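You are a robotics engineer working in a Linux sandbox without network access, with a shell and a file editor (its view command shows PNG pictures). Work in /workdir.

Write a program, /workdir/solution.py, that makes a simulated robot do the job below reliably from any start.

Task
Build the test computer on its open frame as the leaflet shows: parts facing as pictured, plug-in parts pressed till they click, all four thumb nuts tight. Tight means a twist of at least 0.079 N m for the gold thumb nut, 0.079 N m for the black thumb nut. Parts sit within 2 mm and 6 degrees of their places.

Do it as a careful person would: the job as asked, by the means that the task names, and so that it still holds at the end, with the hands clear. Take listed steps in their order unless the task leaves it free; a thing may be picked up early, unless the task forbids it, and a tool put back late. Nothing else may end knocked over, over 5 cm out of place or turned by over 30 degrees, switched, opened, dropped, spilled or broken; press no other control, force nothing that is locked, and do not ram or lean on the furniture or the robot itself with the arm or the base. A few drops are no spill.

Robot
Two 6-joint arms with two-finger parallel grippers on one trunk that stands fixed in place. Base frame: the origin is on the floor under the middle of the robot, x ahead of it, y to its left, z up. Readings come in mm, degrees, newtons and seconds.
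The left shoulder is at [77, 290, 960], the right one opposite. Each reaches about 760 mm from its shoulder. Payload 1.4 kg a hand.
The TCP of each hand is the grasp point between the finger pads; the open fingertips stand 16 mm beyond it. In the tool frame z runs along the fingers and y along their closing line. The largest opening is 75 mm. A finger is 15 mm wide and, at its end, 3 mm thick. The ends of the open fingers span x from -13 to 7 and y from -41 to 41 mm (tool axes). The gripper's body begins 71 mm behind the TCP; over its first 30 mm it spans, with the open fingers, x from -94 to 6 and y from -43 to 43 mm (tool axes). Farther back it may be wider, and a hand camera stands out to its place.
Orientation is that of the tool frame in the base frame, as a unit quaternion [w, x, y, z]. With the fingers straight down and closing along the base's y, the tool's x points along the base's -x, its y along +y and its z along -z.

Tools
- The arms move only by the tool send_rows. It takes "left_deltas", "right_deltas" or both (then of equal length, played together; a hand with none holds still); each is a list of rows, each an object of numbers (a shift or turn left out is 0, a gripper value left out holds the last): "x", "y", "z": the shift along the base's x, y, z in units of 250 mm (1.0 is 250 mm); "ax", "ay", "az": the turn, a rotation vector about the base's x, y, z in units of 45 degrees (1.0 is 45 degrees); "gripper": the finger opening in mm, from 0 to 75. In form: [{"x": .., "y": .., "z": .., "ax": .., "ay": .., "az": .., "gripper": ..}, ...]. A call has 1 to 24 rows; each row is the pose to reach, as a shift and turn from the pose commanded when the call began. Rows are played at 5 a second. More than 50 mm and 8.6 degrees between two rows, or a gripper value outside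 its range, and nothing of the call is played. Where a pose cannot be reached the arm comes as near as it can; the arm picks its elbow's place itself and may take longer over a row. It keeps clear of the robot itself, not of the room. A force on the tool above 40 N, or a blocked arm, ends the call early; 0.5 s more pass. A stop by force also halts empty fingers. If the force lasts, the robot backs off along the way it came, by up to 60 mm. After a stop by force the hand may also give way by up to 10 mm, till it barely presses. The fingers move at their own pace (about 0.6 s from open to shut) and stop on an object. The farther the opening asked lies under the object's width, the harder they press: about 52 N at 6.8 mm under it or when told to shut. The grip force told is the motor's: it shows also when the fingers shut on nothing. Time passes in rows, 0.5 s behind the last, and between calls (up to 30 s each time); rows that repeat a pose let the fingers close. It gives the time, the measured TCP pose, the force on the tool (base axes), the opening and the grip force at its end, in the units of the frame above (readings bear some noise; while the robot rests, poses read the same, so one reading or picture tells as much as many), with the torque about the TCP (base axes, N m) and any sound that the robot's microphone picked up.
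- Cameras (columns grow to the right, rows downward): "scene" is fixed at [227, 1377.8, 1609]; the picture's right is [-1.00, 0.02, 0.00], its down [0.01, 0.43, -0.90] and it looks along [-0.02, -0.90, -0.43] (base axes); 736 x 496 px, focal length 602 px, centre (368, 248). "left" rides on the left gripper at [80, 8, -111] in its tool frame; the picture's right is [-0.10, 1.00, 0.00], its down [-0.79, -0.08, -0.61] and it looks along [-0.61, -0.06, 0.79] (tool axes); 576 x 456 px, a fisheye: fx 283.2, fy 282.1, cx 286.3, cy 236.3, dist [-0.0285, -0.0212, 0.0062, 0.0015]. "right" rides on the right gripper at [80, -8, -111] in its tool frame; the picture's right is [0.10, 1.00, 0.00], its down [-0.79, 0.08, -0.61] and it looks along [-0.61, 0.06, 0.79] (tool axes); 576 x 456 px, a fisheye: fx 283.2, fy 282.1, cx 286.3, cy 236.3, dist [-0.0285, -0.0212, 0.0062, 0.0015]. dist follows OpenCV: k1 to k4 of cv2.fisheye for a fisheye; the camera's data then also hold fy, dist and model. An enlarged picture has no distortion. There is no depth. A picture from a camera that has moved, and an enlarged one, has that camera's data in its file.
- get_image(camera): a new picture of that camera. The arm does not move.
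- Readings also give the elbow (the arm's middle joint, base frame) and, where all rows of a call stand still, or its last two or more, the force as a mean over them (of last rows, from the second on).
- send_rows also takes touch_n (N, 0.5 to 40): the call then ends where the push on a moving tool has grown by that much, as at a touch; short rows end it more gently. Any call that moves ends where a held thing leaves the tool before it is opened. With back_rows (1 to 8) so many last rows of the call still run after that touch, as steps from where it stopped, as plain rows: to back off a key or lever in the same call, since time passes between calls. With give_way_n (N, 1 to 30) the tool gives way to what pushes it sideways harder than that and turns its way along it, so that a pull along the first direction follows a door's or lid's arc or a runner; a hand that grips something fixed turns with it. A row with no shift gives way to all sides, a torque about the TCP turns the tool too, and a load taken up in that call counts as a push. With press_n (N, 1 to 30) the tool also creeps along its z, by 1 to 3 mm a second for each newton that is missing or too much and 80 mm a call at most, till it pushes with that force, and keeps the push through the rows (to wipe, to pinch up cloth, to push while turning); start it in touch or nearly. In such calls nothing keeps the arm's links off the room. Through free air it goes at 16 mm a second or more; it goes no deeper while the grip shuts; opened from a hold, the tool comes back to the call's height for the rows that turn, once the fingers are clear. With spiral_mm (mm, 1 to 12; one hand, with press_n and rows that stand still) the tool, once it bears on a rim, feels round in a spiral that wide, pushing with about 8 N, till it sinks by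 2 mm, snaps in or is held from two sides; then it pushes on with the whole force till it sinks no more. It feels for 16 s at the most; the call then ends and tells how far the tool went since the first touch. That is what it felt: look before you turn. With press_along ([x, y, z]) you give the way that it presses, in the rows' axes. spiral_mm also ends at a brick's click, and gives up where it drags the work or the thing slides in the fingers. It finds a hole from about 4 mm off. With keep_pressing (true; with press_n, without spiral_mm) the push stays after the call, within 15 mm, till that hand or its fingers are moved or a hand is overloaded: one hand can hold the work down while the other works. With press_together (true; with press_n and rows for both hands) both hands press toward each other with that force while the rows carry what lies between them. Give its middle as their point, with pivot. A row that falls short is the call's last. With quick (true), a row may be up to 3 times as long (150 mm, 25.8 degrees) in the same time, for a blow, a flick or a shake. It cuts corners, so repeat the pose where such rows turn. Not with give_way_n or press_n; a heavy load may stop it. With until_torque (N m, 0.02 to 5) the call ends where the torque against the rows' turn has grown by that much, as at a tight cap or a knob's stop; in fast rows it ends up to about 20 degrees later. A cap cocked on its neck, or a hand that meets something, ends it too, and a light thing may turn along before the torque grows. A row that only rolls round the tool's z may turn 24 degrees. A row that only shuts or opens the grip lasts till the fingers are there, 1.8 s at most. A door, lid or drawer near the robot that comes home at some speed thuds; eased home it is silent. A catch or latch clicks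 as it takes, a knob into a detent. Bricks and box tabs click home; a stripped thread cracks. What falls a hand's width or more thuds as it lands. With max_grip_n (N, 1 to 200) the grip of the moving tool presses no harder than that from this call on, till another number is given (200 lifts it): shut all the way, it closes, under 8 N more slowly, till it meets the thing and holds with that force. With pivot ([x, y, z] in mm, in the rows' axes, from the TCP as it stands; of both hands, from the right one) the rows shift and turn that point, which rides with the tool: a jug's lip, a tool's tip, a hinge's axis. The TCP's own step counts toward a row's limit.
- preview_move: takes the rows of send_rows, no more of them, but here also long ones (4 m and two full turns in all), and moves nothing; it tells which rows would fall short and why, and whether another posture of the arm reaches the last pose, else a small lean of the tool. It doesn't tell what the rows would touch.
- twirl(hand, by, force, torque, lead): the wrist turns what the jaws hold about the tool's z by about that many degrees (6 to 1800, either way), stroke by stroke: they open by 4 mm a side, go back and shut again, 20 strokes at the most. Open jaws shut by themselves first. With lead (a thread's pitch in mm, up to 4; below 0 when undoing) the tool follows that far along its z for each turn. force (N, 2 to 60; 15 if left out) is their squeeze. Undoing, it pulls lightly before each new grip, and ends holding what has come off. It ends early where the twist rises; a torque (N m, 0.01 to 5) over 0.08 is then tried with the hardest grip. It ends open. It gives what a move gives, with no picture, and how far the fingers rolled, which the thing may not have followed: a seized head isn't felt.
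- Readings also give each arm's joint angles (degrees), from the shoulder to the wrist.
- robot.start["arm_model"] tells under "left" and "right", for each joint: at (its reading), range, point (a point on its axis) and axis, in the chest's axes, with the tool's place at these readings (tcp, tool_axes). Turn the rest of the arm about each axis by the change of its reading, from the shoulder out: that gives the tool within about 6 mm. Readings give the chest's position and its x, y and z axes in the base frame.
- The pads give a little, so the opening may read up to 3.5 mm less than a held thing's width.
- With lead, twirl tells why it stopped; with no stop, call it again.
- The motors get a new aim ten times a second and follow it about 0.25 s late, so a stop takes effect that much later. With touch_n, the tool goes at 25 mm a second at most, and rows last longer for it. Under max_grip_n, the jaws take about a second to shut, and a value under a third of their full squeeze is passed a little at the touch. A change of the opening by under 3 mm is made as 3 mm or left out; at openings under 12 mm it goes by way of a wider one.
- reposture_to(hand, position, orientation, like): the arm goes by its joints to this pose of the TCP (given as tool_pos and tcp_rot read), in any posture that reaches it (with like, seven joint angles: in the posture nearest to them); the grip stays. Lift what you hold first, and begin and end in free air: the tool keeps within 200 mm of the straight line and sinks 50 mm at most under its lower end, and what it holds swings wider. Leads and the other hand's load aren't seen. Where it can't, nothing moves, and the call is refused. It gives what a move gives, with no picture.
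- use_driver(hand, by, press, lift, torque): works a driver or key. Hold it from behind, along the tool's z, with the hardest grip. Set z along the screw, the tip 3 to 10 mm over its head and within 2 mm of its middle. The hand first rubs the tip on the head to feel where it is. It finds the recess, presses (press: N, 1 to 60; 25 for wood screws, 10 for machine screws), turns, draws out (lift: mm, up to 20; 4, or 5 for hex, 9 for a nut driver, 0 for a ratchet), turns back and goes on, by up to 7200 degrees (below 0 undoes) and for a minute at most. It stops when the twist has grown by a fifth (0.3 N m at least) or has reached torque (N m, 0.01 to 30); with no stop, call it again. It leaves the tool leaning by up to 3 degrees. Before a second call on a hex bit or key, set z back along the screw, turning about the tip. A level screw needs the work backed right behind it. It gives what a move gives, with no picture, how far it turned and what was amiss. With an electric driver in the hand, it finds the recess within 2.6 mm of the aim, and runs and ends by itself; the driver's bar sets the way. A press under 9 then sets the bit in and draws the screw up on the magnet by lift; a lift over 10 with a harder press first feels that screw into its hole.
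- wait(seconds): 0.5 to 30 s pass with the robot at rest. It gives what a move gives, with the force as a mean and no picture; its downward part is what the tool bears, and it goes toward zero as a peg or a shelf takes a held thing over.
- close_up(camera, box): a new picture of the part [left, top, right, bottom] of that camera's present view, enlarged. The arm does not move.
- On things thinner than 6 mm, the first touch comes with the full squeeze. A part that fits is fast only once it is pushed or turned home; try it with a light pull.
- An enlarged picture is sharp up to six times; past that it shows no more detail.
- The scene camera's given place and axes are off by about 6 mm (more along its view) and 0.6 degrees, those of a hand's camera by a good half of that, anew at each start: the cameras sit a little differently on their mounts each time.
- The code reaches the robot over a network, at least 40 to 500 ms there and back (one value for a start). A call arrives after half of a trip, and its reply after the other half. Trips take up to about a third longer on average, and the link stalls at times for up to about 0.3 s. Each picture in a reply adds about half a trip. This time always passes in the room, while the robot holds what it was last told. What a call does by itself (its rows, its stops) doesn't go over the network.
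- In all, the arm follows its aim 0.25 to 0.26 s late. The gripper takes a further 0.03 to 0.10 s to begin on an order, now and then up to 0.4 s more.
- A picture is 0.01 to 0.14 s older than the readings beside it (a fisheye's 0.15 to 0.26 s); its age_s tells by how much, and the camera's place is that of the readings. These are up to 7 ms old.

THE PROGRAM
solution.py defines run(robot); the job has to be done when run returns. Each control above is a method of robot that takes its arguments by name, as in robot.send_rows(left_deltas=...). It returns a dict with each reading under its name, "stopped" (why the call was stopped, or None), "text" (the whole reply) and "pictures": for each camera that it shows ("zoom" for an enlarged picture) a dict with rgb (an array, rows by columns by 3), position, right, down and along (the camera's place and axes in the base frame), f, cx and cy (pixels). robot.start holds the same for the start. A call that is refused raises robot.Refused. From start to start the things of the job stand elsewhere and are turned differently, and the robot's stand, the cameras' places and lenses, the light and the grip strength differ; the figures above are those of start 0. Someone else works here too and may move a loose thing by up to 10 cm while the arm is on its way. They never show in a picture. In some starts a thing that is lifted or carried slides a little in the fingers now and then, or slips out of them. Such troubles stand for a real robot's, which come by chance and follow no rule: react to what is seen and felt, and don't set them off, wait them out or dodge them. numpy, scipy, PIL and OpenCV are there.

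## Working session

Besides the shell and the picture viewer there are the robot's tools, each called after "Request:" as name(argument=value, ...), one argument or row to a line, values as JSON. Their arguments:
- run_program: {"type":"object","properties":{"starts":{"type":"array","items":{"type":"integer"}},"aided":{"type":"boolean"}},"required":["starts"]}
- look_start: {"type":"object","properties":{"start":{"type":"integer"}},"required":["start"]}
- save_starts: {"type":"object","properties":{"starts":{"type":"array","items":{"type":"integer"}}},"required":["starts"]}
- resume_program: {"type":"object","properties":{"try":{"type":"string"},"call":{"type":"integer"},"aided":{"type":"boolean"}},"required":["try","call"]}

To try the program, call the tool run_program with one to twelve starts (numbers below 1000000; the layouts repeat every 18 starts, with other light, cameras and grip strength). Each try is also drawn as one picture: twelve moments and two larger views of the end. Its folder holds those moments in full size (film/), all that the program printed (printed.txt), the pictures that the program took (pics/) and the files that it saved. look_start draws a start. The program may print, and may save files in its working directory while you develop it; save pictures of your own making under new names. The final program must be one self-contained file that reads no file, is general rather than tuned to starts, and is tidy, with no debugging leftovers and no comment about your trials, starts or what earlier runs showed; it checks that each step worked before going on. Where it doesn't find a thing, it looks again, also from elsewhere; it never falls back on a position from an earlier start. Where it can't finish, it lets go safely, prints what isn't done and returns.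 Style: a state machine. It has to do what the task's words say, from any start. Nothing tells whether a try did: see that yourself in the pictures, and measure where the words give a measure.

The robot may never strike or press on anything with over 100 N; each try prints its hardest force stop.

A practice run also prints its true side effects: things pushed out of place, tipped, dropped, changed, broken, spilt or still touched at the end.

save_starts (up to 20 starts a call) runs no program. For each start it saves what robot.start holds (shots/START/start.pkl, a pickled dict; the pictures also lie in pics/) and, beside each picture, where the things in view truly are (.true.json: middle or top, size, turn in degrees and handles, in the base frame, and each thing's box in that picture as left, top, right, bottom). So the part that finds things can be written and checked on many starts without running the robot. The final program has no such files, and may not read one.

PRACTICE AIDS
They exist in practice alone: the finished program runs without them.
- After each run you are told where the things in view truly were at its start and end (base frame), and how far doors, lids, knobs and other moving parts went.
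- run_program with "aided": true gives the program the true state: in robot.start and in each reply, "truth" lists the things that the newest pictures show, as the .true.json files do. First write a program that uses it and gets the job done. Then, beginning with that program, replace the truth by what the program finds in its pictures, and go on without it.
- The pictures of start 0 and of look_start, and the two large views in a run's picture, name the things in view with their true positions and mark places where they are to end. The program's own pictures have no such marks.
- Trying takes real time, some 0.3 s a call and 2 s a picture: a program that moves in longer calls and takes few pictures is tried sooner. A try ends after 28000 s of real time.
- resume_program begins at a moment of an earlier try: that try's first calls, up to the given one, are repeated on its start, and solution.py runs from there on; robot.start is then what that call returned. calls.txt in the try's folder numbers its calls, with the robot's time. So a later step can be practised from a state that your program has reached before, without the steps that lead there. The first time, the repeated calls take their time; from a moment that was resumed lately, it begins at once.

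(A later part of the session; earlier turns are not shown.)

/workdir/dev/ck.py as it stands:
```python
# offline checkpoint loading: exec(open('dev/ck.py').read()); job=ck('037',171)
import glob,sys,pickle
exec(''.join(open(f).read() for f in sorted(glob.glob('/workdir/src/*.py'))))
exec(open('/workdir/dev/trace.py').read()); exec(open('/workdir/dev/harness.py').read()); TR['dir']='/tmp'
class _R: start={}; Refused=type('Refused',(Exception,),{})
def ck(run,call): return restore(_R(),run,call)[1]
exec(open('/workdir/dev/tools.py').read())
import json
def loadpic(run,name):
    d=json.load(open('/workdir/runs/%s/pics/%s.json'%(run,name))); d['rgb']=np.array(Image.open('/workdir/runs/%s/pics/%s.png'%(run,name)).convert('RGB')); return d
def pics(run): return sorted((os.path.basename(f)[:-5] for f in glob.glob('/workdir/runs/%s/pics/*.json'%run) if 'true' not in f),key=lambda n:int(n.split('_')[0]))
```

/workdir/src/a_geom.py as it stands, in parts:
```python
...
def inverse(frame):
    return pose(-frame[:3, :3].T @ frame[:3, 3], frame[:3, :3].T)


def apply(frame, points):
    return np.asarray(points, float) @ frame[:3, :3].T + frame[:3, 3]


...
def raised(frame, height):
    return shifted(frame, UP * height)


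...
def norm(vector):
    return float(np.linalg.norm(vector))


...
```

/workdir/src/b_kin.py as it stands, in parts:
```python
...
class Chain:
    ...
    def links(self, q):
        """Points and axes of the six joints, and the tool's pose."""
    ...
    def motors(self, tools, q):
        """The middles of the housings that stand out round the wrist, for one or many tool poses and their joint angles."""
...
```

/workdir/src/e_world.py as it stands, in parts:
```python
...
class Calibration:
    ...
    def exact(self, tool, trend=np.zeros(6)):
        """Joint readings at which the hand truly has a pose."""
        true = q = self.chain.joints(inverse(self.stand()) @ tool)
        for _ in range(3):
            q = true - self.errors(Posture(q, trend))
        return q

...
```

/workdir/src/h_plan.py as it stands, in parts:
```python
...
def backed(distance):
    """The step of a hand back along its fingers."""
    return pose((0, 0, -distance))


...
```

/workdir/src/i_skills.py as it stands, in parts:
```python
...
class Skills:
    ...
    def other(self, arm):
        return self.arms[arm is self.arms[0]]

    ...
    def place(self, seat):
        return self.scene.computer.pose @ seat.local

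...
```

```bash
cd /workdir; grep -n "meet the other" runs/050_start28/printed.txt | cut -c1-250; cat > /tmp/w.py <<'EOF'
exec(open('/workdir/dev/ck.py').read())
import re
def segs(ch,q):
    p,h,t=ch.links(q); m=ch.motors(t,q)
    return {'fore':(p[2],p[3]),'link':(p[3],p[4]),'motor':(p[4],m[1]),'hand':(p[4],apply(t,(-44,0,-71))),'cam':(apply(t,(0,0,-135)),apply(t,(80,0,-115))),'fing':(apply(t,(-20,0,-60)),t[:3,3])}
def dist(a,b):
    A=np.linspace(*a,20);B=np.linspace(*b,20); return np.linalg.norm(A[:,None]-B,axis=2).min()
for run in ['047_start18','047_start24','049_start23','049_start24','050_start25','051_start27','051_start34']:
    L=open('/workdir/runs/%s/printed.txt'%run).read().splitlines()
    for i,l in enumerate(L):
        if l.startswith('witness ['):
            q=np.array([float(x) for x in l[9:-1].split()])
            j=max(k for k in range(i) if L[k].startswith('== checkpoint')); n=int(L[j].split()[2])
            e=min([k for k in range(i,len(L)) if L[k].startswith('== checkpoint')]+[len(L)])
            bad=any('other arm' in x for x in L[i:e])
            try: job=ck(run,n)
            except Exception as ex: print('x',ex); continue
            mv=job.move; A=mv.arm; B=job.skills.other(A)
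            out=[]
            for up in (0,30,60):
                qa=A.calibration.exact(raised(mv.place,up)@mv.grasp)
                sa,sb=segs(A.chain,qa),segs(B.chain,q)
                d=sorted((round(dist(sa[a],sb[b])),a,b) for a in sa for b in sb)
                out.append(d[0])
            print(run,n,job.thing.name,A.side,'BAD' if bad else '',out,d[1:3])
EOF
export OMP_NUM_THREADS=1; python3 /tmp/w.py 2>&1 | cut -c1-230
```

```text
918:   #1399 send_rows [] None ['left hand out of reach, approached as far as the arm can: row 12 (row 12: the arm would meet the other arm; short by 3.0 mm and 0.0 degrees)']
925:   #1409 send_rows [] None ['left hand out of reach, approached as far as the arm can: row 2 (row 2: the arm would meet the other arm; short by 8.0 mm and 1.0 degrees)']
047_start24 611 card right  [(122, 'motor', 'hand'), (131, 'motor', 'hand'), (141, 'motor', 'hand')] [(147, 'motor', 'link'), (147, 'motor', 'motor')]
049_start23 885 power module left  [(137, 'motor', 'hand'), (144, 'motor', 'hand'), (151, 'motor', 'motor')] [(155, 'motor', 'hand'), (171, 'hand', 'hand')]
049_start23 943 memory right  [(174, 'hand', 'fing'), (176, 'hand', 'fing'), (170, 'hand', 'hand')] [(177, 'fing', 'fing'), (181, 'hand', 'fing')]
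049_start23 1000 memory right  [(151, 'motor', 'hand'), (135, 'motor', 'motor'), (116, 'motor', 'motor')] [(145, 'fore', 'motor'), (145, 'link', 'motor')]
049_start24 330 contact frame left  [(103, 'fore', 'motor'), (93, 'fore', 'motor'), (91, 'link', 'motor')] [(92, 'fore', 'motor'), (113, 'hand', 'motor')]
049_start24 397 heat sink right  [(192, 'hand', 'fing'), (189, 'hand', 'hand'), (184, 'hand', 'hand')] [(195, 'fing', 'fing'), (196, 'motor', 'motor')]
049_start24 549 power module right  [(127, 'motor', 'hand'), (132, 'motor', 'hand'), (141, 'motor', 'motor')] [(143, 'motor', 'hand'), (166, 'motor', 'fing')]
049_start24 587 memory right  [(160, 'motor', 'hand'), (146, 'motor', 'motor'), (136, 'motor', 'motor')] [(154, 'hand', 'hand'), (168, 'hand', 'fing')]
049_start24 636 memory right  [(157, 'motor', 'motor'), (143, 'motor', 'motor'), (134, 'motor', 'motor')] [(155, 'hand', 'hand'), (170, 'hand', 'fing')]
050_start25 355 heat sink left  [(128, 'cam', 'hand'), (121, 'cam', 'hand'), (121, 'cam', 'hand')] [(141, 'cam', 'fing'), (141, 'fore', 'motor')]
050_start25 510 power module right  [(124, 'motor', 'hand'), (131, 'motor', 'hand'), (143, 'motor', 'hand')] [(163, 'motor', 'link'), (163, 'motor', 'motor')]
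050_start25 823 memory left  [(185, 'fore', 'motor'), (183, 'fore', 'motor'), (184, 'fore', 'motor')] [(185, 'link', 'motor'), (196, 'hand', 'hand')]
050_start25 1055 drive right  [(121, 'motor', 'hand'), (134, 'motor', 'hand'), (153, 'motor', 'hand')] [(156, 'motor', 'link'), (158, 'motor', 'motor')]
050_start25 1160 card left  [(132, 'fore', 'motor'), (131, 'fore', 'motor'), (136, 'fore', 'motor')] [(138, 'link', 'motor'), (145, 'hand', 'motor')]
051_start27 208 mainboard left  [(163, 'motor', 'motor'), (153, 'motor', 'motor'), (149, 'motor', 'motor')] [(175, 'fing', 'hand'), (176, 'hand', 'hand')]
051_start27 605 power module left  [(151, 'fore', 'motor'), (145, 'fore', 'motor'), (144, 'fore', 'motor')] [(144, 'link', 'motor'), (160, 'hand', 'motor')]
051_start27 640 memory right  [(117, 'motor', 'hand'), (129, 'motor', 'hand'), (142, 'motor', 'hand')] [(147, 'motor', 'link'), (148, 'motor', 'motor')]
051_start27 692 memory right  [(139, 'motor', 'hand'), (148, 'motor', 'hand'), (157, 'motor', 'hand')] [(164, 'motor', 'link'), (164, 'motor', 'motor')]
051_start27 753 memory left  [(144, 'motor', 'hand'), (149, 'motor', 'hand'), (138, 'motor', 'motor')] [(159, 'motor', 'hand'), (162, 'hand', 'hand')]
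051_start27 1194 drive left BAD [(91, 'motor', 'motor'), (81, 'motor', 'motor'), (80, 'motor', 'motor')] [(120, 'hand', 'hand'), (120, 'motor', 'hand')]
051_start27 1220 drive left BAD [(98, 'motor', 'motor'), (88, 'motor', 'motor'), (86, 'motor', 'motor')] [(124, 'motor', 'hand'), (125, 'hand', 'hand')]
051_start27 1285 drive left  [(131, 'fore', 'motor'), (124, 'motor', 'motor'), (117, 'motor', 'motor')] [(131, 'link', 'motor'), (132, 'hand', 'motor')]
051_start27 1346 card left  [(204, 'cam', 'hand'), (194, 'cam', 'motor'), (181, 'cam', 'motor')] [(197, 'fing', 'fing'), (205, 'fing', 'hand')]
051_start34 446 processor left BAD [(82, 'motor', 'hand'), (84, 'motor', 'hand'), (94, 'motor', 'hand')] [(112, 'motor', 'motor'), (119, 'motor', 'fing')]
051_start34 592 heat sink left  [(139, 'cam', 'hand'), (137, 'cam', 'motor'), (120, 'cam', 'motor')] [(147, 'fing', 'fing'), (153, 'cam', 'hand')]
051_start34 805 power module right  [(112, 'motor', 'hand'), (122, 'motor', 'hand'), (135, 'motor', 'hand')] [(148, 'motor', 'link'), (148, 'motor', 'motor')]
051_start34 869 memory left  [(136, 'fore', 'motor'), (128, 'fore', 'motor'), (124, 'fore', 'motor')] [(148, 'cam', 'hand'), (150, 'link', 'motor')]
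051_start34 918 memory left  [(136, 'fing', 'fing'), (129, 'fing', 'fing'), (119, 'cam', 'motor')] [(129, 'fing', 'fing'), (142, 'fing', 'hand')]
051_start34 1279 drive left  [(143, 'fore', 'motor'), (142, 'link', 'motor'), (138, 'motor', 'motor')] [(140, 'link', 'motor'), (141, 'hand', 'motor')]
051_start34 1337 card left  [(146, 'motor', 'hand'), (148, 'motor', 'motor'), (142, 'motor', 'motor')] [(169, 'motor', 'hand'), (177, 'hand', 'hand')]
```

```bash
cd /workdir; sed -n 908,935p runs/050_start28/printed.txt | cut -c1-200; cat > /tmp/w2.py <<'EOF'
exec(open('/tmp/w.py').read().split("for run in")[0])
for run in ['047_start18','047_start24','049_start23','049_start24','050_start25','050_start28','051_start27','051_start34']:
    L=open('/workdir/runs/%s/printed.txt'%run).read().splitlines()
    for i,l in enumerate(L):
        if l.startswith('== checkpoint') and ' hand_over ' in l:
            n=int(l.split()[2]); e=min([k for k in range(i+1,len(L)) if L[k].startswith('== checkpoint')]+[len(L)])
            bad=any('other arm' in x for x in L[i:e])
            job=ck(run,n); mv=job.move; B=mv.arm; A=job.skills.other(B)
            if job.thing.hand is None: continue
            qa=A.calibration.exact(mv.place@inverse(job.thing.local)); out=[]
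            for back in (0,55):
                qb=B.calibration.exact(mv.place@mv.grasp@backed(back))
                sa,sb=segs(A.chain,qa),segs(B.chain,qb)
                d=sorted((round(dist(sa[a],sb[b])),a,b) for a in sa for b in sb if 'fing' not in (a,b))
                out.append(d[:2])
            print(run,n,job.thing.name,'BAD' if bad else '',out)
EOF
export OMP_NUM_THREADS=1; python3 /tmp/w2.py 2>&1 | cut -c1-230
```

```text
279 meas card          ok  q0.66 s0.75 c0.58 n326 su2.4 tw[-0.7  0.2 -1.7  0.8  0.2  0. ] @[ 518.1 -233.   742.5]
280 meas card          ok  q0.66 s0.80 c0.55 n164 su1.3 tw[ 0.3  0.7 -0.3  0.2 -0.   0.1] @[ 519.6 -232.6  743.8]
close_on miss [7.97 0.84 1.19]
close_on miss [ 3.92 -0.68  0.94]
close_on miss [ 2.73  0.06 -0.27]
close_on miss [ 0.98 -0.14  0.86]
gripped 16.3 16.7
choose card hand_over left 15.04 32.7 [ 0.26 -0.36 -0.89] [445.84  -3.71 923.61]
== checkpoint 1395 hand_over card t=3280 real=3154
281 meas card          ok  q0.62 s0.75 c0.52 n146 su0.5 tw[ 0.3  0.1  0.4  0.2 -0.2  0.1] @[447.2  -4.7 925.7]
   #1399 send_rows [] None ['left hand out of reach, approached as far as the arm can: row 12 (row 12: the arm would meet the other arm; short by 3.0 mm and 0.0 degrees)']
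Trouble in 'hand_over': the left arm was stopped: out of reach
== checkpoint 1400 recover card t=3293 real=3170
choose card hand_over left 17.96 32.7 [ 0.26 -0.36 -0.89] [445.84  -3.71 923.61]
== checkpoint 1402 hand_over card t=3296 real=3175
282 meas card          ok  q0.63 s0.74 c0.54 n146 su0.2 tw[ 0.  -0.  -0.  -0.  -0.1  0. ] @[446.   -6.3 925.5]
283 meas card          ok  q0.65 s0.78 c0.54 n397 su0.9 tw[ 0.7  1.  -1.   0.3  0.  -0.1] @[446.7  -5.2 924.4]
   #1409 send_rows [] None ['left hand out of reach, approached as far as the arm can: row 2 (row 2: the arm would meet the other arm; short by 8.0 mm and 1.0 degrees)']
Trouble in 'hand_over': the left arm was stopped: out of reach
== checkpoint 1410 recover card t=3313 real=3199
choose card hand_over left 32.64 32.7 [ 0.36 -0.56 -0.75] [424.73   3.04 907.25]
== checkpoint 1412 hand_over card t=3316 real=3206
284 meas card          ok  q0.69 s0.69 c0.69 n167 su0.9 tw[-0.1 -0.4  0.5  0.1 -0.2  0.2] @[417.9   1.3 902.5]
285 meas card          ok  q0.69 s0.75 c0.64 n325 su0.8 tw[-0.  -0.1 -1.7 -0.4  0.1 -0.2] @[417.8   0.9 900.9]
286 meas card          ok  q0.70 s0.72 c0.67 n349 su1.4 tw[ 0.3  1.3  1.1  0.1 -0.   0.1] @[418.4   2.1 902.6]
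close_on miss [ 0.57 -1.73  2.36]
close_on miss [ 0.74 -1.26  1.05]
gripped 16.7 16.7
047_start18 249 cooler  [[(211, 'hand', 'cam'), (221, 'hand', 'hand')], [(264, 'hand', 'cam'), (266, 'hand', 'hand')]]
049_start23 870 power module  [[(144, 'hand', 'hand'), (188, 'hand', 'cam')], [(188, 'hand', 'hand'), (236, 'hand', 'cam')]]
049_start23 1068 cooler  [[(252, 'hand', 'cam'), (259, 'hand', 'hand')], [(304, 'hand', 'hand'), (305, 'hand', 'cam')]]
049_start24 688 cooler  [[(165, 'hand', 'hand'), (172, 'cam', 'cam')], [(205, 'hand', 'hand'), (218, 'cam', 'cam')]]
050_start25 1102 card  [[(62, 'hand', 'cam'), (81, 'motor', 'cam')], [(92, 'motor', 'cam'), (110, 'hand', 'cam')]]
050_start25 1118 card  [[(121, 'hand', 'hand'), (198, 'cam', 'hand')], [(168, 'hand', 'hand'), (237, 'motor', 'hand')]]
050_start25 1132 card  [[(95, 'cam', 'hand'), (104, 'cam', 'motor')], [(102, 'cam', 'hand'), (150, 'cam', 'motor')]]
050_start25 1146 card  [[(149, 'hand', 'hand'), (226, 'cam', 'hand')], [(196, 'hand', 'hand'), (267, 'motor', 'hand')]]
050_start28 492 processor  [[(110, 'cam', 'motor'), (140, 'cam', 'hand')], [(153, 'cam', 'hand'), (161, 'cam', 'motor')]]
050_start28 506 processor  [[(146, 'cam', 'cam'), (149, 'hand', 'cam')], [(196, 'cam', 'cam'), (196, 'hand', 'hand')]]
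050_start28 912 power module  [[(171, 'cam', 'hand'), (187, 'hand', 'hand')], [(206, 'cam', 'hand'), (237, 'hand', 'hand')]]
050_start28 1058 cooler  [[(219, 'hand', 'hand'), (282, 'hand', 'cam')], [(271, 'hand', 'hand'), (335, 'hand', 'cam')]]
050_start28 1108 cooler  [[(170, 'cam', 'hand'), (195, 'cam', 'cam')], [(205, 'cam', 'hand'), (238, 'cam', 'cam')]]
050_start28 1395 card BAD [[(52, 'motor', 'cam'), (63, 'hand', 'cam')], [(32, 'motor', 'cam'), (109, 'hand', 'cam')]]
050_start28 1402 card BAD [[(44, 'motor', 'cam'), (75, 'hand', 'cam')], [(38, 'motor', 'cam'), (122, 'hand', 'cam')]]
050_start28 1412 card  [[(117, 'hand', 'hand'), (164, 'motor', 'motor')], [(158, 'hand', 'hand'), (206, 'motor', 'hand')]]
050_start28 1427 card  [[(105, 'motor', 'cam'), (106, 'hand', 'cam')], [(118, 'motor', 'cam'), (160, 'hand', 'cam')]]
050_start28 1476 card  [[(116, 'hand', 'cam'), (141, 'motor', 'cam')], [(154, 'motor', 'cam'), (166, 'hand', 'cam')]]
050_start28 1517 card  [[(151, 'hand', 'hand'), (187, 'cam', 'hand')], [(195, 'hand', 'hand'), (223, 'cam', 'hand')]]
050_start28 1566 card  [[(164, 'hand', 'hand'), (182, 'cam', 'cam')], [(203, 'hand', 'hand'), (228, 'cam', 'cam')]]
051_start27 801 cooler  [[(260, 'cam', 'cam'), (269, 'hand', 'hand')], [(311, 'cam', 'cam'), (321, 'hand', 'hand')]]
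051_start27 1055 card  [[(100, 'cam', 'hand'), (128, 'cam', 'motor')], [(126, 'cam', 'hand'), (181, 'cam', 'motor')]]
051_start27 1180 drive  [[(80, 'motor', 'cam'), (93, 'hand', 'cam')], [(107, 'motor', 'cam'), (141, 'hand', 'cam')]]
051_start27 1237 drive  [[(124, 'hand', 'hand'), (171, 'hand', 'motor')], [(157, 'hand', 'hand'), (223, 'hand', 'motor')]]
051_start27 1271 drive  [[(131, 'hand', 'hand'), (190, 'motor', 'hand')], [(177, 'hand', 'hand'), (210, 'motor', 'hand')]]
051_start27 1316 card  [[(140, 'hand', 'hand'), (182, 'cam', 'hand')], [(188, 'hand', 'hand'), (220, 'cam', 'hand')]]
051_start27 1332 card  [[(142, 'hand', 'hand'), (183, 'hand', 'cam')], [(183, 'hand', 'hand'), (217, 'motor', 'fore')]]
051_start34 854 memory  [[(45, 'cam', 'motor'), (91, 'cam', 'hand')], [(75, 'cam', 'motor'), (93, 'cam', 'hand')]]
051_start34 901 memory  [[(61, 'motor', 'cam'), (94, 'hand', 'cam')], [(76, 'motor', 'cam'), (134, 'hand', 'cam')]]
051_start34 968 cooler  [[(118, 'hand', 'cam'), (127, 'motor', 'cam')], [(146, 'motor', 'cam'), (148, 'motor', 'hand')]]
051_start34 1266 drive  [[(122, 'hand', 'hand'), (180, 'hand', 'motor')], [(153, 'hand', 'hand'), (220, 'motor', 'hand')]]
051_start34 1323 card  [[(127, 'hand', 'hand'), (177, 'motor', 'motor')], [(154, 'hand', 'hand'), (208, 'motor', 'hand')]]
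```

```bash
cd /workdir; cat src/h_slide.py; grep -E "^coax fan|^dragged|iden fan|meas fan" runs/051_start27/printed.txt | cut -c1-130 | head -60
```

```text
# ------------------------------------------------- things that no grasp fits

class Chart:
    """The cheapest ways along which a thing can slide from where it lies."""

    STEP = 5

    def __init__(self, thing, relief, arms):
        hull = ConvexHull((apply(thing.pose, thing.shape.corners) - thing.middle)[:, :2])
        inner, outer = -hull.equations[:, 2].max(), np.linalg.norm(hull.points, axis=1).max()
        floor = max(relief.heights(thing.middle[:2] + 0.8 * hull.points[hull.vertices]).min() - BENCH_TOP, 0.0)
        tall, low, edge = (relief.spaces(*limits)[::self.STEP, ::self.STEP]
                           for limits in ((-np.inf, floor + 6.0), (-np.inf, floor + 2.0), (-1.0, np.inf)))
        self.points = np.moveaxis(np.indices(tall.shape), 0, -1) * self.STEP + Relief.CORNER
        reach = np.min([np.linalg.norm(self.points - arm.chain.base[:2], axis=-1) for arm in arms], axis=0)
        danger = sum(weight * np.maximum(need - space, 0) for weight, need, space in (
            (0.6, outer + 6, tall), (6.0, inner + 2, tall), (0.2, outer + 4, low), (3.0, inner + 2, low),
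            (0.5, 45, edge), (8.0, 18, edge), (0.03, reach, 520)))
        index, links = np.arange(tall.size).reshape(tall.shape), []
        for step in itertools.product(range(-2, 3), repeat=2):
            if math.gcd(*step) == 1:
                here, there = index[2:-2, 2:-2].ravel(), np.roll(index, step, (0, 1))[2:-2, 2:-2].ravel()
                worse = np.maximum(danger.flat[there] - danger.flat[here], 0)
                links.append((self.STEP * norm(step) * (1 + 0.05 * danger.flat[there]) + 4.0 * worse, here, there))
        weights, *ends = map(np.concatenate, zip(*links))
        graph = coo_matrix((weights, ends), (tall.size,) * 2)
        self.costs, self.before = dijkstra(graph, indices=self.cell(thing.middle), return_predecessors=True)

    def cell(self, point):
        cells = np.rint((point[..., :2] - Relief.CORNER) / self.STEP).astype(int)
        return np.ravel_multi_index(tuple(np.moveaxis(cells, -1, 0)), self.points.shape[:2], mode="clip")

    def legs(self, goal):
        """Ends of straight first legs of the way to a point."""
        cells = [self.cell(goal)]
        while self.before[cells[-1]] >= 0:
            cells.append(self.before[cells[-1]])
        way = np.vstack([self.points.reshape(-1, 2)[cells[:0:-1]], goal[:2]])
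        straight = [k for k in range(1, len(way)) if norm(way[k] - way[0]) < 130
                    and np.abs((way[:k] - way[0]) @ unit(way[k] - way[0])[::-1].dot(np.diag((1, -1)))).max() < 5.0]
        return [way[k] for k in sorted({math.ceil(share * max(straight, default=0)) for share in (1.0, 0.6, 0.3)})]


def tipping_path(flip):
    """Tool poses and forces that roll the flat fan up over a tray's edge, which is the y axis, with x into the tray."""
    contact, tools, forces = np.array([-80.0, 0.0, 11.0]), [], []
    for angle in range(0, 91, 10):
        axes = hand_axes(180, np.interp(angle, (0, 90), (-20, 0))) @ rz(flip)
        tools.append(pose(ry(angle) @ contact - axes @ rz(-flip) @ (2.8 if flip else 6.6, 0, TIP), axes))
        forces.append(-6.0 * unit(ry(angle) @ contact))
    return np.array(tools), np.array(forces)


@functools.lru_cache(maxsize=None)
def pointings():
    """Poses of a shut hand whose lowest point is the origin, each with its roll."""
    result = []
    for yaw, pitch, roll in itertools.product(range(-90, 91, 15), (0, 15, 30, 45, 55, 64), (0, 60, -60, 90, -90, 115, -115)):
        axes = hand_axes(yaw, pitch) @ rz(roll)
        tips = SHUT_TIPS @ axes.T
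        result.append((pose(-tips[tips[:, 2] < tips[:, 2].min() + 0.3].mean(0), axes), roll))
    return result


class Coaxer:
    """Plans to slide a thing with the fingertips until it can be grasped, or, for the flat fan, tipped up."""

    def __init__(self, planner):
        self.planner, self.scene, self.arms = planner, planner.scene, planner.arms

    def plan(self, thing):
        if not self.scene.is_loose(thing):
            return None
        relief, here = self.scene.relief(thing), self.scene.grounded(thing)
        lying = settled(thing.kind, here, apply(here, thing.shape.corners)[:, 2].min())
        if np.ptp(apply(lying, thing.shape.corners)[:, 2]) > 35:
            return self.shove(thing, relief)
        chart = Chart(thing, relief, self.arms)
        if (lying @ grasps_of(thing.kind).frames)[:, 2, 2].min() < -0.12:
            goal = self.handy_place(thing, here, lying, relief, chart)
            return None if goal is None else self.stroke(thing, relief, chart, goal, 0.0)
        tipping = self.tipping(thing, relief, chart)
        if tipping is None:
            return None
        goal = apply(tipping.place, (-48, 0, 0))
        askew = wrap(heading(tipping.place) - math.degrees(math.atan2(thing.pose[1, 1], thing.pose[0, 1])), 90)
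        depth, along, _ = apply(inverse(tipping.place), thing.middle)
        if -64 < depth < -36 and abs(along) < 9 and abs(askew) < 16:
            return tipping
        return self.stroke(thing, relief, chart, goal, askew)

    def handy_place(self, thing, here, lying, relief, chart):
        """The point nearest along the chart where the thing is easy to grasp, unless it is so where it lies."""
        points, grasps = chart.points[::3, ::3].reshape(-1, 2), grasps_of(thing.kind)
        points = points[np.argsort(chart.costs[chart.cell(points)])][6:1500]
        for part in [thing.middle[None, :2], *np.array_split(points, 30)]:
            places = np.array([shifted(lying if len(part) > 1 else here, np.r_[point - thing.middle[:2], 0]) for point in part])
            costs = (self.planner.taking_costs(grasps, places, relief, relief)[0] + grasps.costs).min((1, 2))
            if costs.min() < (9.0 if len(part) > 1 else 7.0):
                return part[np.argmin(costs + chart.costs[chart.cell(part)] / 25)] if len(part) > 1 else None

    def tipping(self, thing, relief, chart):
        """The move that tips the flat fan up at the best place along the trays' edges."""
        walls = []
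        for tray, frame in trays():
            corners = apply(self.scene.bench.pose @ frame, tray.solids[0].corners[4:])
            for first, last in zip(corners, np.roll(corners, -1, 0)):
                along = unit(last - first)
                axes = np.c_[np.cross(UP, along), -along, UP]
                walls += [pose(first + along * length, axes) for length in np.arange(25, norm(last - first) - 25, 4)]
        walls = np.array(walls)
        lying, standing, near = (relief.heights(placed(walls, sheet(oblong(xs, (-half, half), 0), 2.0))).max(1) - BENCH_TOP
                                 for xs, half in (((-92, -3), 44), ((2, 17), 44), ((2, 25), 54)))
        middles = placed(walls, np.array([[-48.0, 0, 0]]))[:, 0]
        aside = np.abs(np.einsum("ki,ki->k", thing.middle - middles, walls[:, :3, 1]))
        extra = chart.costs[chart.cell(middles)] / 40 + 3.0 * (near > 5) + np.minimum(aside, 12) / 8
        good = (lying < 1) & (standing < 5) & (relief.heights(middles) > BENCH_TOP - 1)
        walls, extra, moves = walls[good], extra[good], []
        for flip, opening in ((0, 40.0), (90, 0.0), (-90, 0.0)):
            tools = tipping_path(flip)[0][::3]
            path = Grasps([shifted(tools[0], (-25, 0, 0)), *tools], [opening] * 5, np.zeros(5))
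            costs = self.planner.standing_costs(path, walls, relief)[0].max(2) + extra[:, None] + abs(flip) / 30
            if np.isfinite(costs).any():
                k, side = np.unravel_index(costs.argmin(), costs.shape)
                moves.append(Move("tip_up", self.arms[side], flip, 0.0, walls[k], opening, costs.min()))
        return min(moves, key=lambda move: move.cost, default=None)

    def touches(self, thing, way):
        """Ways to set the fingertips on a thing's top, in its own frame."""
        offsets = [-5.0 * way] if thing.shape.radius < 20 else [0 * way, *(26.0 * rz(angle)[:, 0] for angle in range(0, 360, 45))]
        touches = []
        for offset in offsets:
            above = thing.middle + offset + 150.0 * UP
            drop = cast([(thing.shape, thing.pose)], above, -UP[None])[0][0]
            for pointing, roll in pointings() if np.isfinite(drop) else ():
                frame = inverse(thing.pose) @ shifted(pointing, above - drop * UP)
                paired = thing.name == "fan" and not offset.any() and not roll
                touches.append((frame, 54.0 * paired, 0.02 * norm(offset) + 0.05 * abs(np.cross(offset, way)[2])))
        return Grasps(*zip(*touches))

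    def stroke(self, thing, relief, chart, goal, askew):
        """The best straight slide along the way to a goal, which with two fingertips also turns the thing."""
        whole, moves = self.scene.relief(), []
        for end in chart.legs(goal):
            shift = np.r_[end - thing.middle[:2], 0.0]
            touches = self.touches(thing, unit(shift))
            start = self.planner.standing_costs(touches, raised(thing.pose, 3.5)[None], whole)[0][0] + touches.costs
            for paired in (False, True):
                chosen = np.isfinite(start).any(0) & ((touches.widths > 0) == paired)
                angle = paired * np.clip(askew, -15 - 0.5 * norm(shift), 15 + 0.5 * norm(shift))
                places = np.array([shifted(turned_about(thing.pose, thing.middle, rz(share * angle)), share * shift)
                                   for share in (0.25, 0.5, 0.75, 1.0)])
                some = touches.some(chosen)
                costs = start[:, chosen] + self.planner.standing_costs(some, places, relief)[0].max(0)
                if np.isfinite(costs).any():
                    side, k = np.unravel_index(costs.argmin(), costs.shape)
                    cost = costs.min() - 12.0 * math.log(norm(shift) + 5) - 0.2 * abs(angle) - paired
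                    moves.append(Move("drag", self.arms[side], some.frames[k], 0.0, places[-1], some.widths[k], cost, shift))
        return min(moves, key=lambda move: move.cost, default=None)

    def walls(self, thing):
        """Points on a thing's steep sides that a fingertip can come down to, each with a way to push there."""
        own, span = Relief([(thing.shape, thing.pose)], self.scene.bare), np.arange(-thing.shape.radius - 10, thing.shape.radius)
        for angle, aside in itertools.product(range(0, 360, 20), span[::9]):
            way = rz(angle)[:, 0]
            line = thing.middle + aside * np.cross(UP, way) + np.outer(span, way)
            heights = own.heights(line)
            steep = heights[3:] - heights[:-3] > 14
            for k in np.flatnonzero(steep[:-1] & ~steep[1:]):
                for height in {heights[k + 3] - 9.0, np.clip(BENCH_TOP + 22.0, heights[k] + 5.0, heights[k + 3] - 9.0)}:
                    start = np.r_[line[k, :2], height] - 9.0 * way
                    (far,), _, (normal,), _ = cast([(thing.shape, thing.pose)], start, way[None])
                    if far < 20 and normal @ way < -0.75:
                        yield start, start + far * way, way

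    def unease(self, thing, places, relief):
        """How hard a thing is to grasp at some places, going by its best few grasps with and without its neighbours."""
        grasps, result = grasps_of(thing.kind), 0.0
        for share, ground in ((1.0, relief), (0.4, self.scene.bare)):
            costs = (self.planner.taking_costs(grasps, places, ground, ground)[0] + grasps.costs).reshape(len(places), -1)
            result += share * np.minimum(np.sort(costs)[:, :3], 16.0).mean(1)
        return result

    def shove(self, thing, relief):
        """The sideways push after which a tall thing is likely to be easiest to grasp."""
        planner, step, pushes = self.planner, 13.0, []
        snags = relief.maps[1].take(relief.cells(apply(thing.pose, thing.kind.skin))) - apply(thing.pose, thing.kind.skin)[:, 2]
        for start, contact, way in self.walls(thing):
            places = towed(thing, contact, 6 * step * way)
            points = placed(places, thing.kind.skin)
            snag = (relief.maps[1].take(relief.cells(points)) - points[..., 2] - np.maximum(snags, 1.0)).max(1)
            free = (snag < 6.0) & (relief.heights(points).min(1) > BENCH_TOP - 1) & [gap(thing.pose, place)[1] < 55 for place in places]
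            places = places[:np.argmin([*free, False])]
            if len(places) >= 2:
                costs = np.convolve(np.r_[22.4, self.unease(thing, places, relief), 22.4], (0.3, 0.5, 0.2), "valid")
                middles = placed(places, thing.shape.middle[None])[:, 0, :2]
                reach = np.min([np.linalg.norm(middles - arm.chain.base[:2], axis=1) for arm in self.arms], axis=0)
                costs += 0.02 * np.abs(reach - 450) + 0.1 * np.maximum(reach - 640, 0)
                costs += np.maximum.accumulate(np.maximum(snag[:len(places)], 0)) + 0.03 * (contact[2] - BENCH_TOP)
                k = costs.argmin()
                pushes.append((costs[k], start, contact - start + (k + 1) * step * way, places[k]))
        whole, moves = self.scene.relief(), []
        hands = Grasps([frame for frame, _ in pointings()], np.zeros(len(pointings())), np.zeros(len(pointings())))
        for cost, start, shift, place in sorted(pushes, key=lambda push: push[0]):
            costs = np.maximum(*(planner.standing_costs(hands, pose(point)[None], ground)[0][0]
                                 for point, ground in ((start, whole), (start + shift, relief))))
            side, k = np.unravel_index(costs.argmin(), costs.shape)
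            if np.isfinite(costs.min()):
                grasp = inverse(thing.pose) @ shifted(hands.frames[k], start)
                moves.append(Move("shove", self.arms[side], grasp, 0.0, place, 0.0, cost + 0.5 * costs.min(), shift))
            if len(moves) == 12:
                break
        return min(moves, key=lambda move: move.cost, default=None)
026 meas fan           BAD q0.12 s0.08 c0.20 n485 su0.2 tw[ 0.2 -0.   0.1 -0.   0.1  0. ] @[ 543.5 -176.4  784.1]
029 iden fan           BAD q0.39 s0.35 c0.44 n372 su2.9 tw[ -8.8  -0.4   3.9  16.7 -10.4 -10.1] @[ 615.6 -149.   864.2]
030 iden fan           BAD q0.65 s0.64 c0.65 n231 su1.2 tw[ 4.4 -0.1 -0.6 -1.3  3.  -9.6] @[ 707.9 -276.5  751.9]
035 iden fan           ok  q0.80 s0.83 c0.77 n444 su1.0 tw[-1.4  1.7  3.3  0.2  4.2 -2.2] @[ 704.7 -275.7  755.8]
dragged [-18.64  32.05   0.  ] [-49.09  48.23 -24.73] [ 0.7 -0.5 -0.5]
coax fan drag right -34.41 0.0 [ 29.94 -14.7    0.  ] [ 735.  -290.   754.6]
241 meas fan           ok  q0.74 s0.76 c0.72 n545 su0.9 tw[-0.2 -1.4 -0.8 -0.1  0.2  0.1] @[ 704.9 -276.7  753.8]
dragged [ 29.94 -14.7    0.  ] [ 31.78 -17.41  -1.54] [-2.2 -0.6  5.8]
242 meas fan           ok  q0.71 s0.77 c0.66 n431 su2.9 tw[-22.1   6.9  -0.5  -0.1  -0.5   0. ] @[ 712.9 -283.1  754.1]
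coax fan drag right -27.47 0.0 [ 21.5  -11.86   0.  ] [ 735.   -295.    754.56]
243 meas fan           ok  q0.73 s0.79 c0.69 n550 su3.5 tw[-0.3  3.2 -0.3  0.1 -0.   0.2] @[ 713.2 -280.   754.2]
dragged [ 21.5  -11.86   0.  ] [ 23.51 -16.61  -1.41] [-2.2  0.4  5.5]
244 meas fan           ok  q0.68 s0.75 c0.62 n543 su2.8 tw[-19.8  11.4  -0.2   0.1  -0.1   0.1] @[ 715.2 -283.6  754.4]
coax fan drag right -26.42 0.0 [ 19.35 -11.23   0.  ] [ 735.   -295.    754.61]
245 meas fan           ok  q0.77 s0.81 c0.74 n526 su2.2 tw[-0.4  2.4 -0.4 -0.   0.1  0.1] @[ 715.2 -281.4  754.2]
dragged [ 19.35 -11.23   0.  ] [ 18.41 -15.29  -1.11] [-3.3  0.6  5.7]
246 meas fan           ok  q0.67 s0.74 c0.61 n529 su2.5 tw[-17.5   9.5  -0.2  -0.1  -0.1  -0.7] @[ 717.5 -285.5  754.4]
coax fan drag right -24.16 0.0 [22.07 -9.34  0.  ] [ 740.   -295.    754.65]
247 meas fan           ok  q0.77 s0.81 c0.72 n516 su2.5 tw[-0.3  2.7 -0.3 -0.   0.1  0.2] @[ 717.7 -283.   754.4]
dragged [22.07 -9.34  0.  ] [ 24.53 -12.6   -1.32] [-3.   0.1  6.5]
248 meas fan           ok  q0.65 s0.71 c0.60 n537 su2.6 tw[-19.2   8.9  -0.1  -0.   -0.1  -0.2] @[ 720.8 -286.1  754.6]
coax fan drag right -22.49 0.0 [18.78 -8.85  0.  ] [ 740.   -295.    754.72]
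249 meas fan           ok  q0.75 s0.79 c0.71 n529 su2.8 tw[-1.7  2.7 -0.4 -0.   0.2  0.2] @[ 719.6 -283.4  754.4]
dragged [18.78 -8.85  0.  ] [ 21.9  -12.9   -0.69] [0.7 1.1 5.7]
250 meas fan           ok  q0.67 s0.72 c0.62 n546 su2.5 tw[-18.3   8.8  -0.    0.1  -0.1  -0.1] @[ 721.7 -286.2  754.7]
coax fan drag right -21.97 0.0 [17.85 -8.67  0.  ] [ 740.   -295.    754.81]
251 meas fan           ok  q0.77 s0.81 c0.73 n473 su2.5 tw[-1.4  2.4 -0.5 -0.1  0.2  0.2] @[ 720.8 -283.9  754.3]
dragged [17.85 -8.67  0.  ] [ 21.38 -13.46  -1.24] [-2.4  0.7  6.1]
252 meas fan           ok  q0.67 s0.73 c0.61 n529 su2.4 tw[-17.6   9.   -0.2   0.1  -0.   -0.1] @[ 722.4 -286.   754.6]
coax fan drag right -23.38 0.0 [ 22.12 -23.87   0.  ] [ 745.   -310.    754.85]
253 meas fan           ok  q0.77 s0.80 c0.73 n528 su1.9 tw[-1.   1.7 -0.5 -0.2  0.2  0.1] @[ 721.9 -284.5  754.3]
dragged [ 22.12 -23.87   0.  ] [ 22.87 -31.58  -1.63] [-1.9  1.6  5.7]
254 meas fan           ok  q0.66 s0.77 c0.57 n462 su3.8 tw[-20.9  23.   -0.6  -0.1   0.1  -0.3] @[ 724.1 -287.   754.2]
coax fan drag right -28.07 0.0 [ 20.31 -22.56   0.  ] [ 745.  -310.   754.8]
255 meas fan           ok  q0.66 s0.73 c0.59 n419 su1.3 tw[-1.   1.2 -0.7  0.2  0.2  0.2] @[ 723.7 -286.2  754.1]
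dragged [ 20.31 -22.56   0.  ] [ 20.16 -32.15  -1.63] [-3.1  1.4  5.6]
256 meas fan           ok  q0.63 s0.76 c0.51 n384 su3.9 tw[-21.9  22.8  -0.3  -0.   -0.   -1.4] @[ 723.1 -287.2  754.5]
coax fan drag right -29.05 0.0 [ 21.42 -27.3    0.  ] [ 745.   -315.    754.86]
257 meas fan           ok  q0.65 s0.73 c0.59 n413 su1.8 tw[-0.   2.1 -0.8  0.2  0.1  0.3] @[ 723.6 -285.6  754. ]
dragged [ 21.42 -27.3    0.  ] [ 19.91 -37.72  -1.66] [-1.   0.   5.6]
258 meas fan           ok  q0.65 s0.78 c0.54 n360 su4.5 tw[-23.3  27.7  -0.8   0.1   0.6  -1.1] @[ 721.7 -287.3  754.1]
coax fan drag right -23.59 0.0 [ 22.57 -22.01   0.  ] [ 745.   -310.    754.81]
259 meas fan           ok  q0.72 s0.75 c0.68 n566 su1.8 tw[-1.1  1.4  0.3 -0.2 -0.1 -0.1] @[ 721.3 -286.6  755.1]
dragged [ 22.57 -22.01   0.  ] [ 24.48 -30.24  -1.35] [-1.4  0.5  5.7]
260 meas fan           ok  q0.64 s0.76 c0.54 n495 su3.6 tw[-19.5  21.2   0.5   0.   -0.2  -0.2] @[ 725.5 -288.8  755.3]
coax fan drag right -28.16 0.0 [ 19.33 -25.81   0.  ] [ 745.   -315.    755.04]
261 meas fan           ok  q0.63 s0.72 c0.55 n419 su2.0 tw[-2.4  0.8 -1.1  0.2  0.2  0.3] @[ 723.2 -288.4  753.9]
dragged [ 19.33 -25.81   0.  ] [ 21.32 -37.19  -1.57] [-1.4  1.2  4.7]
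262 meas fan           ok  q0.64 s0.78 c0.52 n400 su3.9 tw[-20.2  24.7  -0.6  -0.1  -0.1  -1.1] @[ 724.8 -290.3  754.5]
coax fan drag right -27.86 0.0 [ 19.61 -24.15   0.  ] [ 745. -315.  755.]
263 meas fan           ok  q0.62 s0.69 c0.55 n443 su1.8 tw[-0.2  2.1 -0.3  0.3  0.   0.5] @[ 725.2 -288.8  754.7]
dragged [ 19.61 -24.15   0.  ] [ 19.41 -34.36  -1.64] [-1.6  1.2  5.3]
264 meas fan           ok  q0.63 s0.79 c0.50 n386 su4.0 tw[-21.1  24.7  -0.5  -0.3   0.2  -1. ] @[ 723.9 -290.3  754.5]
coax fan drag right -28.16 0.0 [ 20.52 -24.15   0.  ] [ 745. -315.  755.]
265 meas fan           ok  q0.62 s0.70 c0.54 n435 su2.2 tw[-0.5  2.5 -0.   0.1 -0.1  0.4] @[ 724.  -288.4  755. ]
dragged [ 20.52 -24.15   0.  ] [ 23.55 -35.86  -1.34] [-0.9 -0.5  5.2]
266 meas fan           ok  q0.65 s0.78 c0.54 n395 su3.9 tw[-21.5  23.2  -0.6   0.3   0.3  -0.4] @[ 723.5 -291.8  754.4]
coax fan drag right -27.92 0.0 [ 20.82 -22.64   0.  ] [ 745.   -315.    754.98]
267 meas fan           ok  q0.60 s0.67 c0.54 n424 su2.5 tw[-0.6  2.9 -0.4  0.3 -0.   0.5] @[ 723.6 -289.5  754.5]
dragged [ 20.82 -22.64   0.  ] [ 21.57 -30.66  -1.24] [-2.6  1.6  5.6]
```

```bash
cd /workdir; for d in runs/04[3-9]* runs/050*; do [ -f $d/printed.txt ] || continue; grep -E -A1 "^coax|^dragged|^shoved|^tipped" $d/printed.txt | grep -vE "^--|checkpoint" | cut -c1-125 | sed "s|^|${d#runs/} |" ; done | head -90
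```

```text
043_start11 coax gold nut drag right -44.27 0.0 [ -3.09 -38.02   0.  ] [ 390.   -150.    740.02]
043_start11 dragged [ -3.09 -38.02   0.  ] [ -4.3  -44.4    1.27] [0.5 1.1 2.4]
043_start11 092 meas gold nut      BAD q0.41 s0.31 c0.54 n317 su1.7 tw[ 3.  -2.  -0.1 -0.6  2.4 -5.7] @[ 392.6 -152.1  739.9]
043_start11 coax gold nut drag left -38.77 0.0 [-28.39   0.81   0.  ] [ 364.19 -142.63  746.59]
043_start11 dragged [-28.39   0.81   0.  ] [-16.92  -4.55  -3.95] [ 4.  -1.8  1.7]
043_start11 100 meas gold nut      ok  q0.57 s0.62 c0.53 n200 su1.0 tw[ 3.8 -0.3  0.4 -1.4 -0.4 -0.6] @[ 368.  -142.9  746.8]
043_start4 coax button drag right -37.43 0.0 [-14.65  26.39   0.  ] [603.03  19.89 747.8 ]
043_start4 dragged [-14.65  26.39   0.  ] [-10.47  23.93   0.08] [ 0.1 -1.9  3.7]
043_start4 337 meas button        ok  q0.62 s0.72 c0.53 n471 su0.9 tw[ 5.   1.4  0.9  0.1 -0.1 -5.9] @[607.   21.  748.7]
043_start4 coax button drag left -36.34 0.0 [-20.58  14.84   0.  ] [586.84  34.61 747.84]
043_start4 dragged [-20.58  14.84   0.  ] [-23.41  15.05  -1.18] [ 2.3 -1.8  4.2]
043_start4 340 meas button        ok  q0.55 s0.65 c0.46 n358 su0.8 tw[-4.4 -2.4 -0.3 -0.4 -0.4  3.3] @[583.1  32.4 747.7]
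045_start22 coax fan drag right -46.19 54.0 [13.61 27.94  0.  ] [ 333.8  -406.49  752.33]
045_start22 dragged [13.61 27.94  0.  ] [13.06 34.34  0.16] [-1.  -0.4  5.8]
045_start22 203 meas fan           ok  q0.74 s0.71 c0.77 n491 su1.4 tw[-0.9  2.6  1.9 -0.1 -0.4 -3.6] @[ 332.9 -403.9  754.2]
045_start22 coax fan tip_up right 6.84 0.0 None [ 333.8  -358.49  744.  ]
045_start22 tipped [-0.41 -2.95 -0.37] [0.7 1.  4.9]
045_start22 205 meas fan           ok  q0.83 s0.87 c0.80 n376 su0.7 tw[ 0.3 -1.4 -1.   0.2 -0.2  0.1] @[ 334.1 -351.4  783. ]
045_start33 coax memory drag left -44.17 0.0 [-37.66  -0.46   0.  ] [360.13  36.16 755.67]
045_start33 dragged [-37.66  -0.46   0.  ] [-50.82   6.65 -10.03] [ 1.3 -0.6  1.8]
045_start33 224 meas memory        ok  q0.61 s0.63 c0.59 n614 su4.2 tw[-10.3   1.6   3.1  -1.    4.8   0.4] @[349.9  37.9 757.4]
045_start33 coax memory drag right -50.81 0.0 [ 59.04 -37.94   0.  ] [420.05  -8.44 753.46]
045_start33 dragged [ 59.04 -37.94   0.  ] [ 63.64 -39.36   1.47] [-2.5 -0.1  4.9]
045_start33 247 meas memory        ok  q0.51 s0.58 c0.45 n517 su5.7 tw[-13.3  32.3  -0.7  -2.2  -0.5 -33.2] @[407.9  14.5 752.8]
045_start33 coax memory drag left -55.63 0.0 [  7.93 108.18   0.  ] [416.19 122.22 753.23]
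045_start33 dragged [  7.93 108.18   0.  ] [  8.04 103.45  -0.48] [-1.2 -2.9  4.2]
045_start33 249 meas memory        ok  q0.57 s0.61 c0.54 n536 su2.5 tw[ -3.9 -16.7   0.5  -1.4  -1.4   2.5] @[412.4 106.3 754.2]
047_start24 coax cooler drag right -40.1 0.0 [ 9.25 32.09  0.  ] [ 642.59 -172.55  803.51]
047_start24 dragged [ 9.25 32.09  0.  ] [ -1.84  48.41 -16.77] [-0.8 -0.4  1.3]
047_start24 070 meas cooler        ok  q0.71 s0.74 c0.68 n370 su6.4 tw[-10.7 -23.   -1.7  -7.8  -3.4  -5.7] @[ 626.6 -193.7  807.9]
047_start24 coax cooler drag right -37.03 0.0 [ 9.89 26.56  0.  ] [ 637.24 -165.99  808.96]
047_start24 dragged [ 9.89 26.56  0.  ] [11.46 26.52 -2.94] [-1.  -2.1  3.9]
047_start24 072 meas cooler        ok  q0.71 s0.73 c0.68 n376 su2.9 tw[-10.5 -11.4  -2.9   1.1  -1.5   7.8] @[ 629.8 -174.2  806.3]
047_start24 coax cooler drag right -50.78 0.0 [ 13.98 100.77   0.  ] [645.07 -72.85 808.35]
047_start24 dragged [ 13.98 100.77   0.  ] [-18.08 107.56 -39.98] [-1.4 -1.2 -0.7]
047_start24 074 meas cooler        BAD q0.18 s0.18 c0.18 n341 su5.9 tw[23.3 -3.3  3.1 -0.6  0.3 49.2] @[679.  -43.2 811.4]
047_start24 coax cooler drag right -45.14 0.0 [ 9.   55.91  0.  ] [ 638.82 -120.64  798.03]
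047_start24 dragged [ 9.   55.91  0.  ] [ 6.47 51.15 -1.96] [-1.5 -4.1  5.8]
047_start24 078 meas cooler        ok  q0.67 s0.68 c0.65 n366 su3.8 tw[-10.2 -17.5   3.7  -1.6  -1.5  13.9] @[ 634.  -129.4  803.3]
047_start24 coax cooler drag right -48.52 0.0 [ 1.51 77.36  0.  ] [634.43 -51.85 800.56]
047_start24 dragged [ 1.51 77.36  0.  ] [-18.54  82.05 -21.27] [-1.8 -1.   2.6]
047_start24 080 meas cooler        BAD q0.46 s0.44 c0.47 n333 su5.8 tw[  9.2 -44.7  -1.8   1.2  -0.8   7.6] @[645.8 -92.7 798.9]
047_start24 coax cooler drag right -47.29 0.0 [-58.9  -29.31   0.  ] [ 581.   -133.41  803.7 ]
047_start24 dragged [-58.9  -29.31   0.  ] [-106.88  -50.15  -45.91] [ 0.  -0.8  0. ]
047_start24 084 meas cooler        BAD q0.28 s0.16 c0.49 n362 su5.0 tw[33.8 16.2  4.9  0.5 -1.   8.9] @[ 616.6 -111.9  809.1]
047_start24 coax cooler drag right -46.2 0.0 [-51.07 -28.38   0.  ] [ 586.19 -133.41  803.41]
047_start24 dragged [-51.07 -28.38   0.  ] [-95.74 -47.66 -45.47] [0.7 0.7 0.3]
047_start24 087 meas cooler        BAD q0.37 s0.25 c0.54 n358 su4.8 tw[35.8 14.   2.8  0.5  0.1  9.5] @[ 624.7 -113.6  805.9]
047_start24 coax cooler drag right -47.48 0.0 [-60.11 -27.09   0.  ] [ 575.87 -133.96  804.66]
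047_start24 dragged [-60.11 -27.09   0.  ] [-109.11  -42.97  -45.23] [ 1.3 -0.4  0.4]
047_start24 090 meas cooler        BAD q0.36 s0.20 c0.63 n379 su5.7 tw[41.3 14.6  4.8  0.5  0.   8.2] @[ 619.5 -114.4  809.3]
047_start24 coax cooler drag right -47.06 0.0 [-57.55 -25.06   0.  ] [ 576.01 -134.18  802.36]
047_start24 dragged [-57.55 -25.06   0.  ] [-105.21  -46.58  -44.8 ] [ 1.6  0.5 -1.4]
047_start24 095 meas cooler        BAD q0.42 s0.28 c0.61 n310 su6.0 tw[46.2 13.2  3.7  0.9 -1.2  7.8] @[ 623.7 -116.6  806.6]
047_start24 coax cooler drag right -47.03 0.0 [-57.6  -24.57   0.  ] [ 575.82 -133.78  804.79]
047_start24 dragged [-57.6  -24.57   0.  ] [-106.52  -42.53  -45.33] [ 1.   1.  -0.3]
047_start24 098 meas cooler        BAD q0.43 s0.31 c0.61 n321 su5.9 tw[44.6 12.5  4.2  0.3  0.6  6. ] @[ 622.6 -117.6  808.5]
047_start24 coax cooler drag right -47.49 0.0 [-61.16 -23.1    0.  ] [ 570.93 -133.76  803.66]
047_start24 dragged [-61.16 -23.1    0.  ] [-110.57  -40.49  -44.98] [ 2.3 -0.1 -0.3]
047_start24 104 meas cooler        BAD q0.37 s0.22 c0.62 n377 su6.1 tw[46.5 14.4  3.6  0.1  0.6  6.7] @[ 619.8 -115.1  806.8]
047_start24 coax cooler drag right -48.11 0.0 [-65.3  -22.67   0.  ] [ 571.36 -133.45  806.  ]
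047_start24 dragged [-65.3  -22.67   0.  ] [-111.96  -39.89  -45.09] [1.  0.3 0.2]
047_start24 107 meas cooler        BAD q0.46 s0.33 c0.64 n320 su6.6 tw[52.4 12.3  1.8  0.7 -0.9  4.2] @[ 624.4 -118.9  808.2]
047_start24 coax cooler drag right -47.85 0.0 [-64.16 -19.43   0.  ] [ 566.12 -133.17  804.13]
047_start24 dragged [-64.16 -19.43   0.  ] [-112.3   -38.96  -43.49] [ 1.   0.5 -0.1]
047_start24 112 meas cooler        BAD q0.35 s0.22 c0.57 n386 su6.2 tw[48.   8.4  4.  -1.  -0.2 12.3] @[ 616.9 -116.   808.5]
047_start24 coax cooler drag right -47.88 0.0 [-64.53 -18.95   0.  ] [ 566.44 -132.57  805.82]
047_start24 dragged [-64.53 -18.95   0.  ] [-112.85  -38.92  -42.86] [ 2.3  0.1 -0.5]
047_start24 115 meas cooler        BAD q0.37 s0.22 c0.62 n381 su6.4 tw[50.5  9.5  2.2 -0.7  0.6 10.9] @[ 619.9 -115.4  807.8]
047_start24 coax cooler drag right -46.52 0.0 [-58.44 -10.5    0.  ] [ 571.73 -127.29  804.24]
047_start24 dragged [-58.44 -10.5    0.  ] [-106.18  -28.94  -44.44] [ 0.8 -0.8 -0.2]
047_start24 118 meas cooler        BAD q0.59 s0.52 c0.67 n313 su7.1 tw[57.1  8.4  0.6  0.3 -1.5  0.5] @[ 627.9 -118.8  805.7]
047_start24 coax cooler drag right -47.52 0.0 [-62.71 -17.85   0.  ] [ 566.46 -132.24  805.74]
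047_start24 dragged [-62.71 -17.85   0.  ] [-111.79  -34.56  -44.13] [ 0.8  0.4 -0.7]
047_start24 122 meas cooler        BAD q0.43 s0.28 c0.66 n367 su7.2 tw[56.9 11.2  2.9 -1.3  0.6  1.3] @[ 624.2 -119.3  808.6]
047_start24 coax cooler drag right -51.3 0.0 [-88.13 -21.94   0.  ] [ 546.19 -136.52  806.9 ]
047_start24 dragged [-88.13 -21.94   0.  ] [-121.53  -36.34  -31.76] [ 1.3  0.2 -0.3]
047_start24 125 meas cooler        BAD q0.22 s0.12 c0.38 n274 su4.0 tw[ 5.3 30.4  0.5 -0.3  0.  14.1] @[554.4 -96.6 807.4]
047_start24 coax fan drag right -45.9 54.0 [-37.88   9.33   0.  ] [ 485.   -420.    752.55]
047_start24 dragged [-37.88   9.33   0.  ] [-41.17   9.     0.06] [3.1 0.  4.8]
047_start24 141 meas fan           ok  q0.73 s0.74 c0.72 n459 su0.8 tw[-1.5 -2.3 -0.6  0.1  1.1 -0.7] @[ 483.5 -422.3  752. ]
047_start24 coax fan drag right -48.05 54.0 [-48.86   7.33   0.  ] [ 435.   -415.    752.38]
047_start24 dragged [-48.86   7.33   0.  ] [-53.22   8.06  -0.08] [2.9 0.6 5.9]
047_start24 143 meas fan           ok  q0.74 s0.74 c0.73 n439 su0.5 tw[-3.1  0.4  0.   0.1 -0.4 -0.7] @[ 431.9 -414.6  752.4]
047_start24 coax fan tip_up right 7.98 0.0 None [ 431.51 -360.94  744.  ]
047_start24 tipped [-1.37 -4.94 -0.92] [ 1.7 -0.3  6.9]
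047_start24 145 meas fan           ok  q0.75 s0.76 c0.74 n476 su0.8 tw[ 2.4 -1.7  0.1  0.3 -0.1 -1.5] @[ 433.9 -354.1  784.1]
049_start23 coax power module drag right -45.49 0.0 [ -6.65 -50.85   0.  ] [ 504.46 -318.17  748.42]
049_start23 dragged [ -6.65 -50.85   0.  ] [ -8.23 -53.06  -0.35] [0.6 0.8 4.8]
049_start23 262 meas power module  BAD q0.18 s0.06 c0.54 n462 su2.5 tw[  6.7   1.4   0.1   0.1  -0.2 -23.4] @[ 504.4 -313.1  748.4]
```

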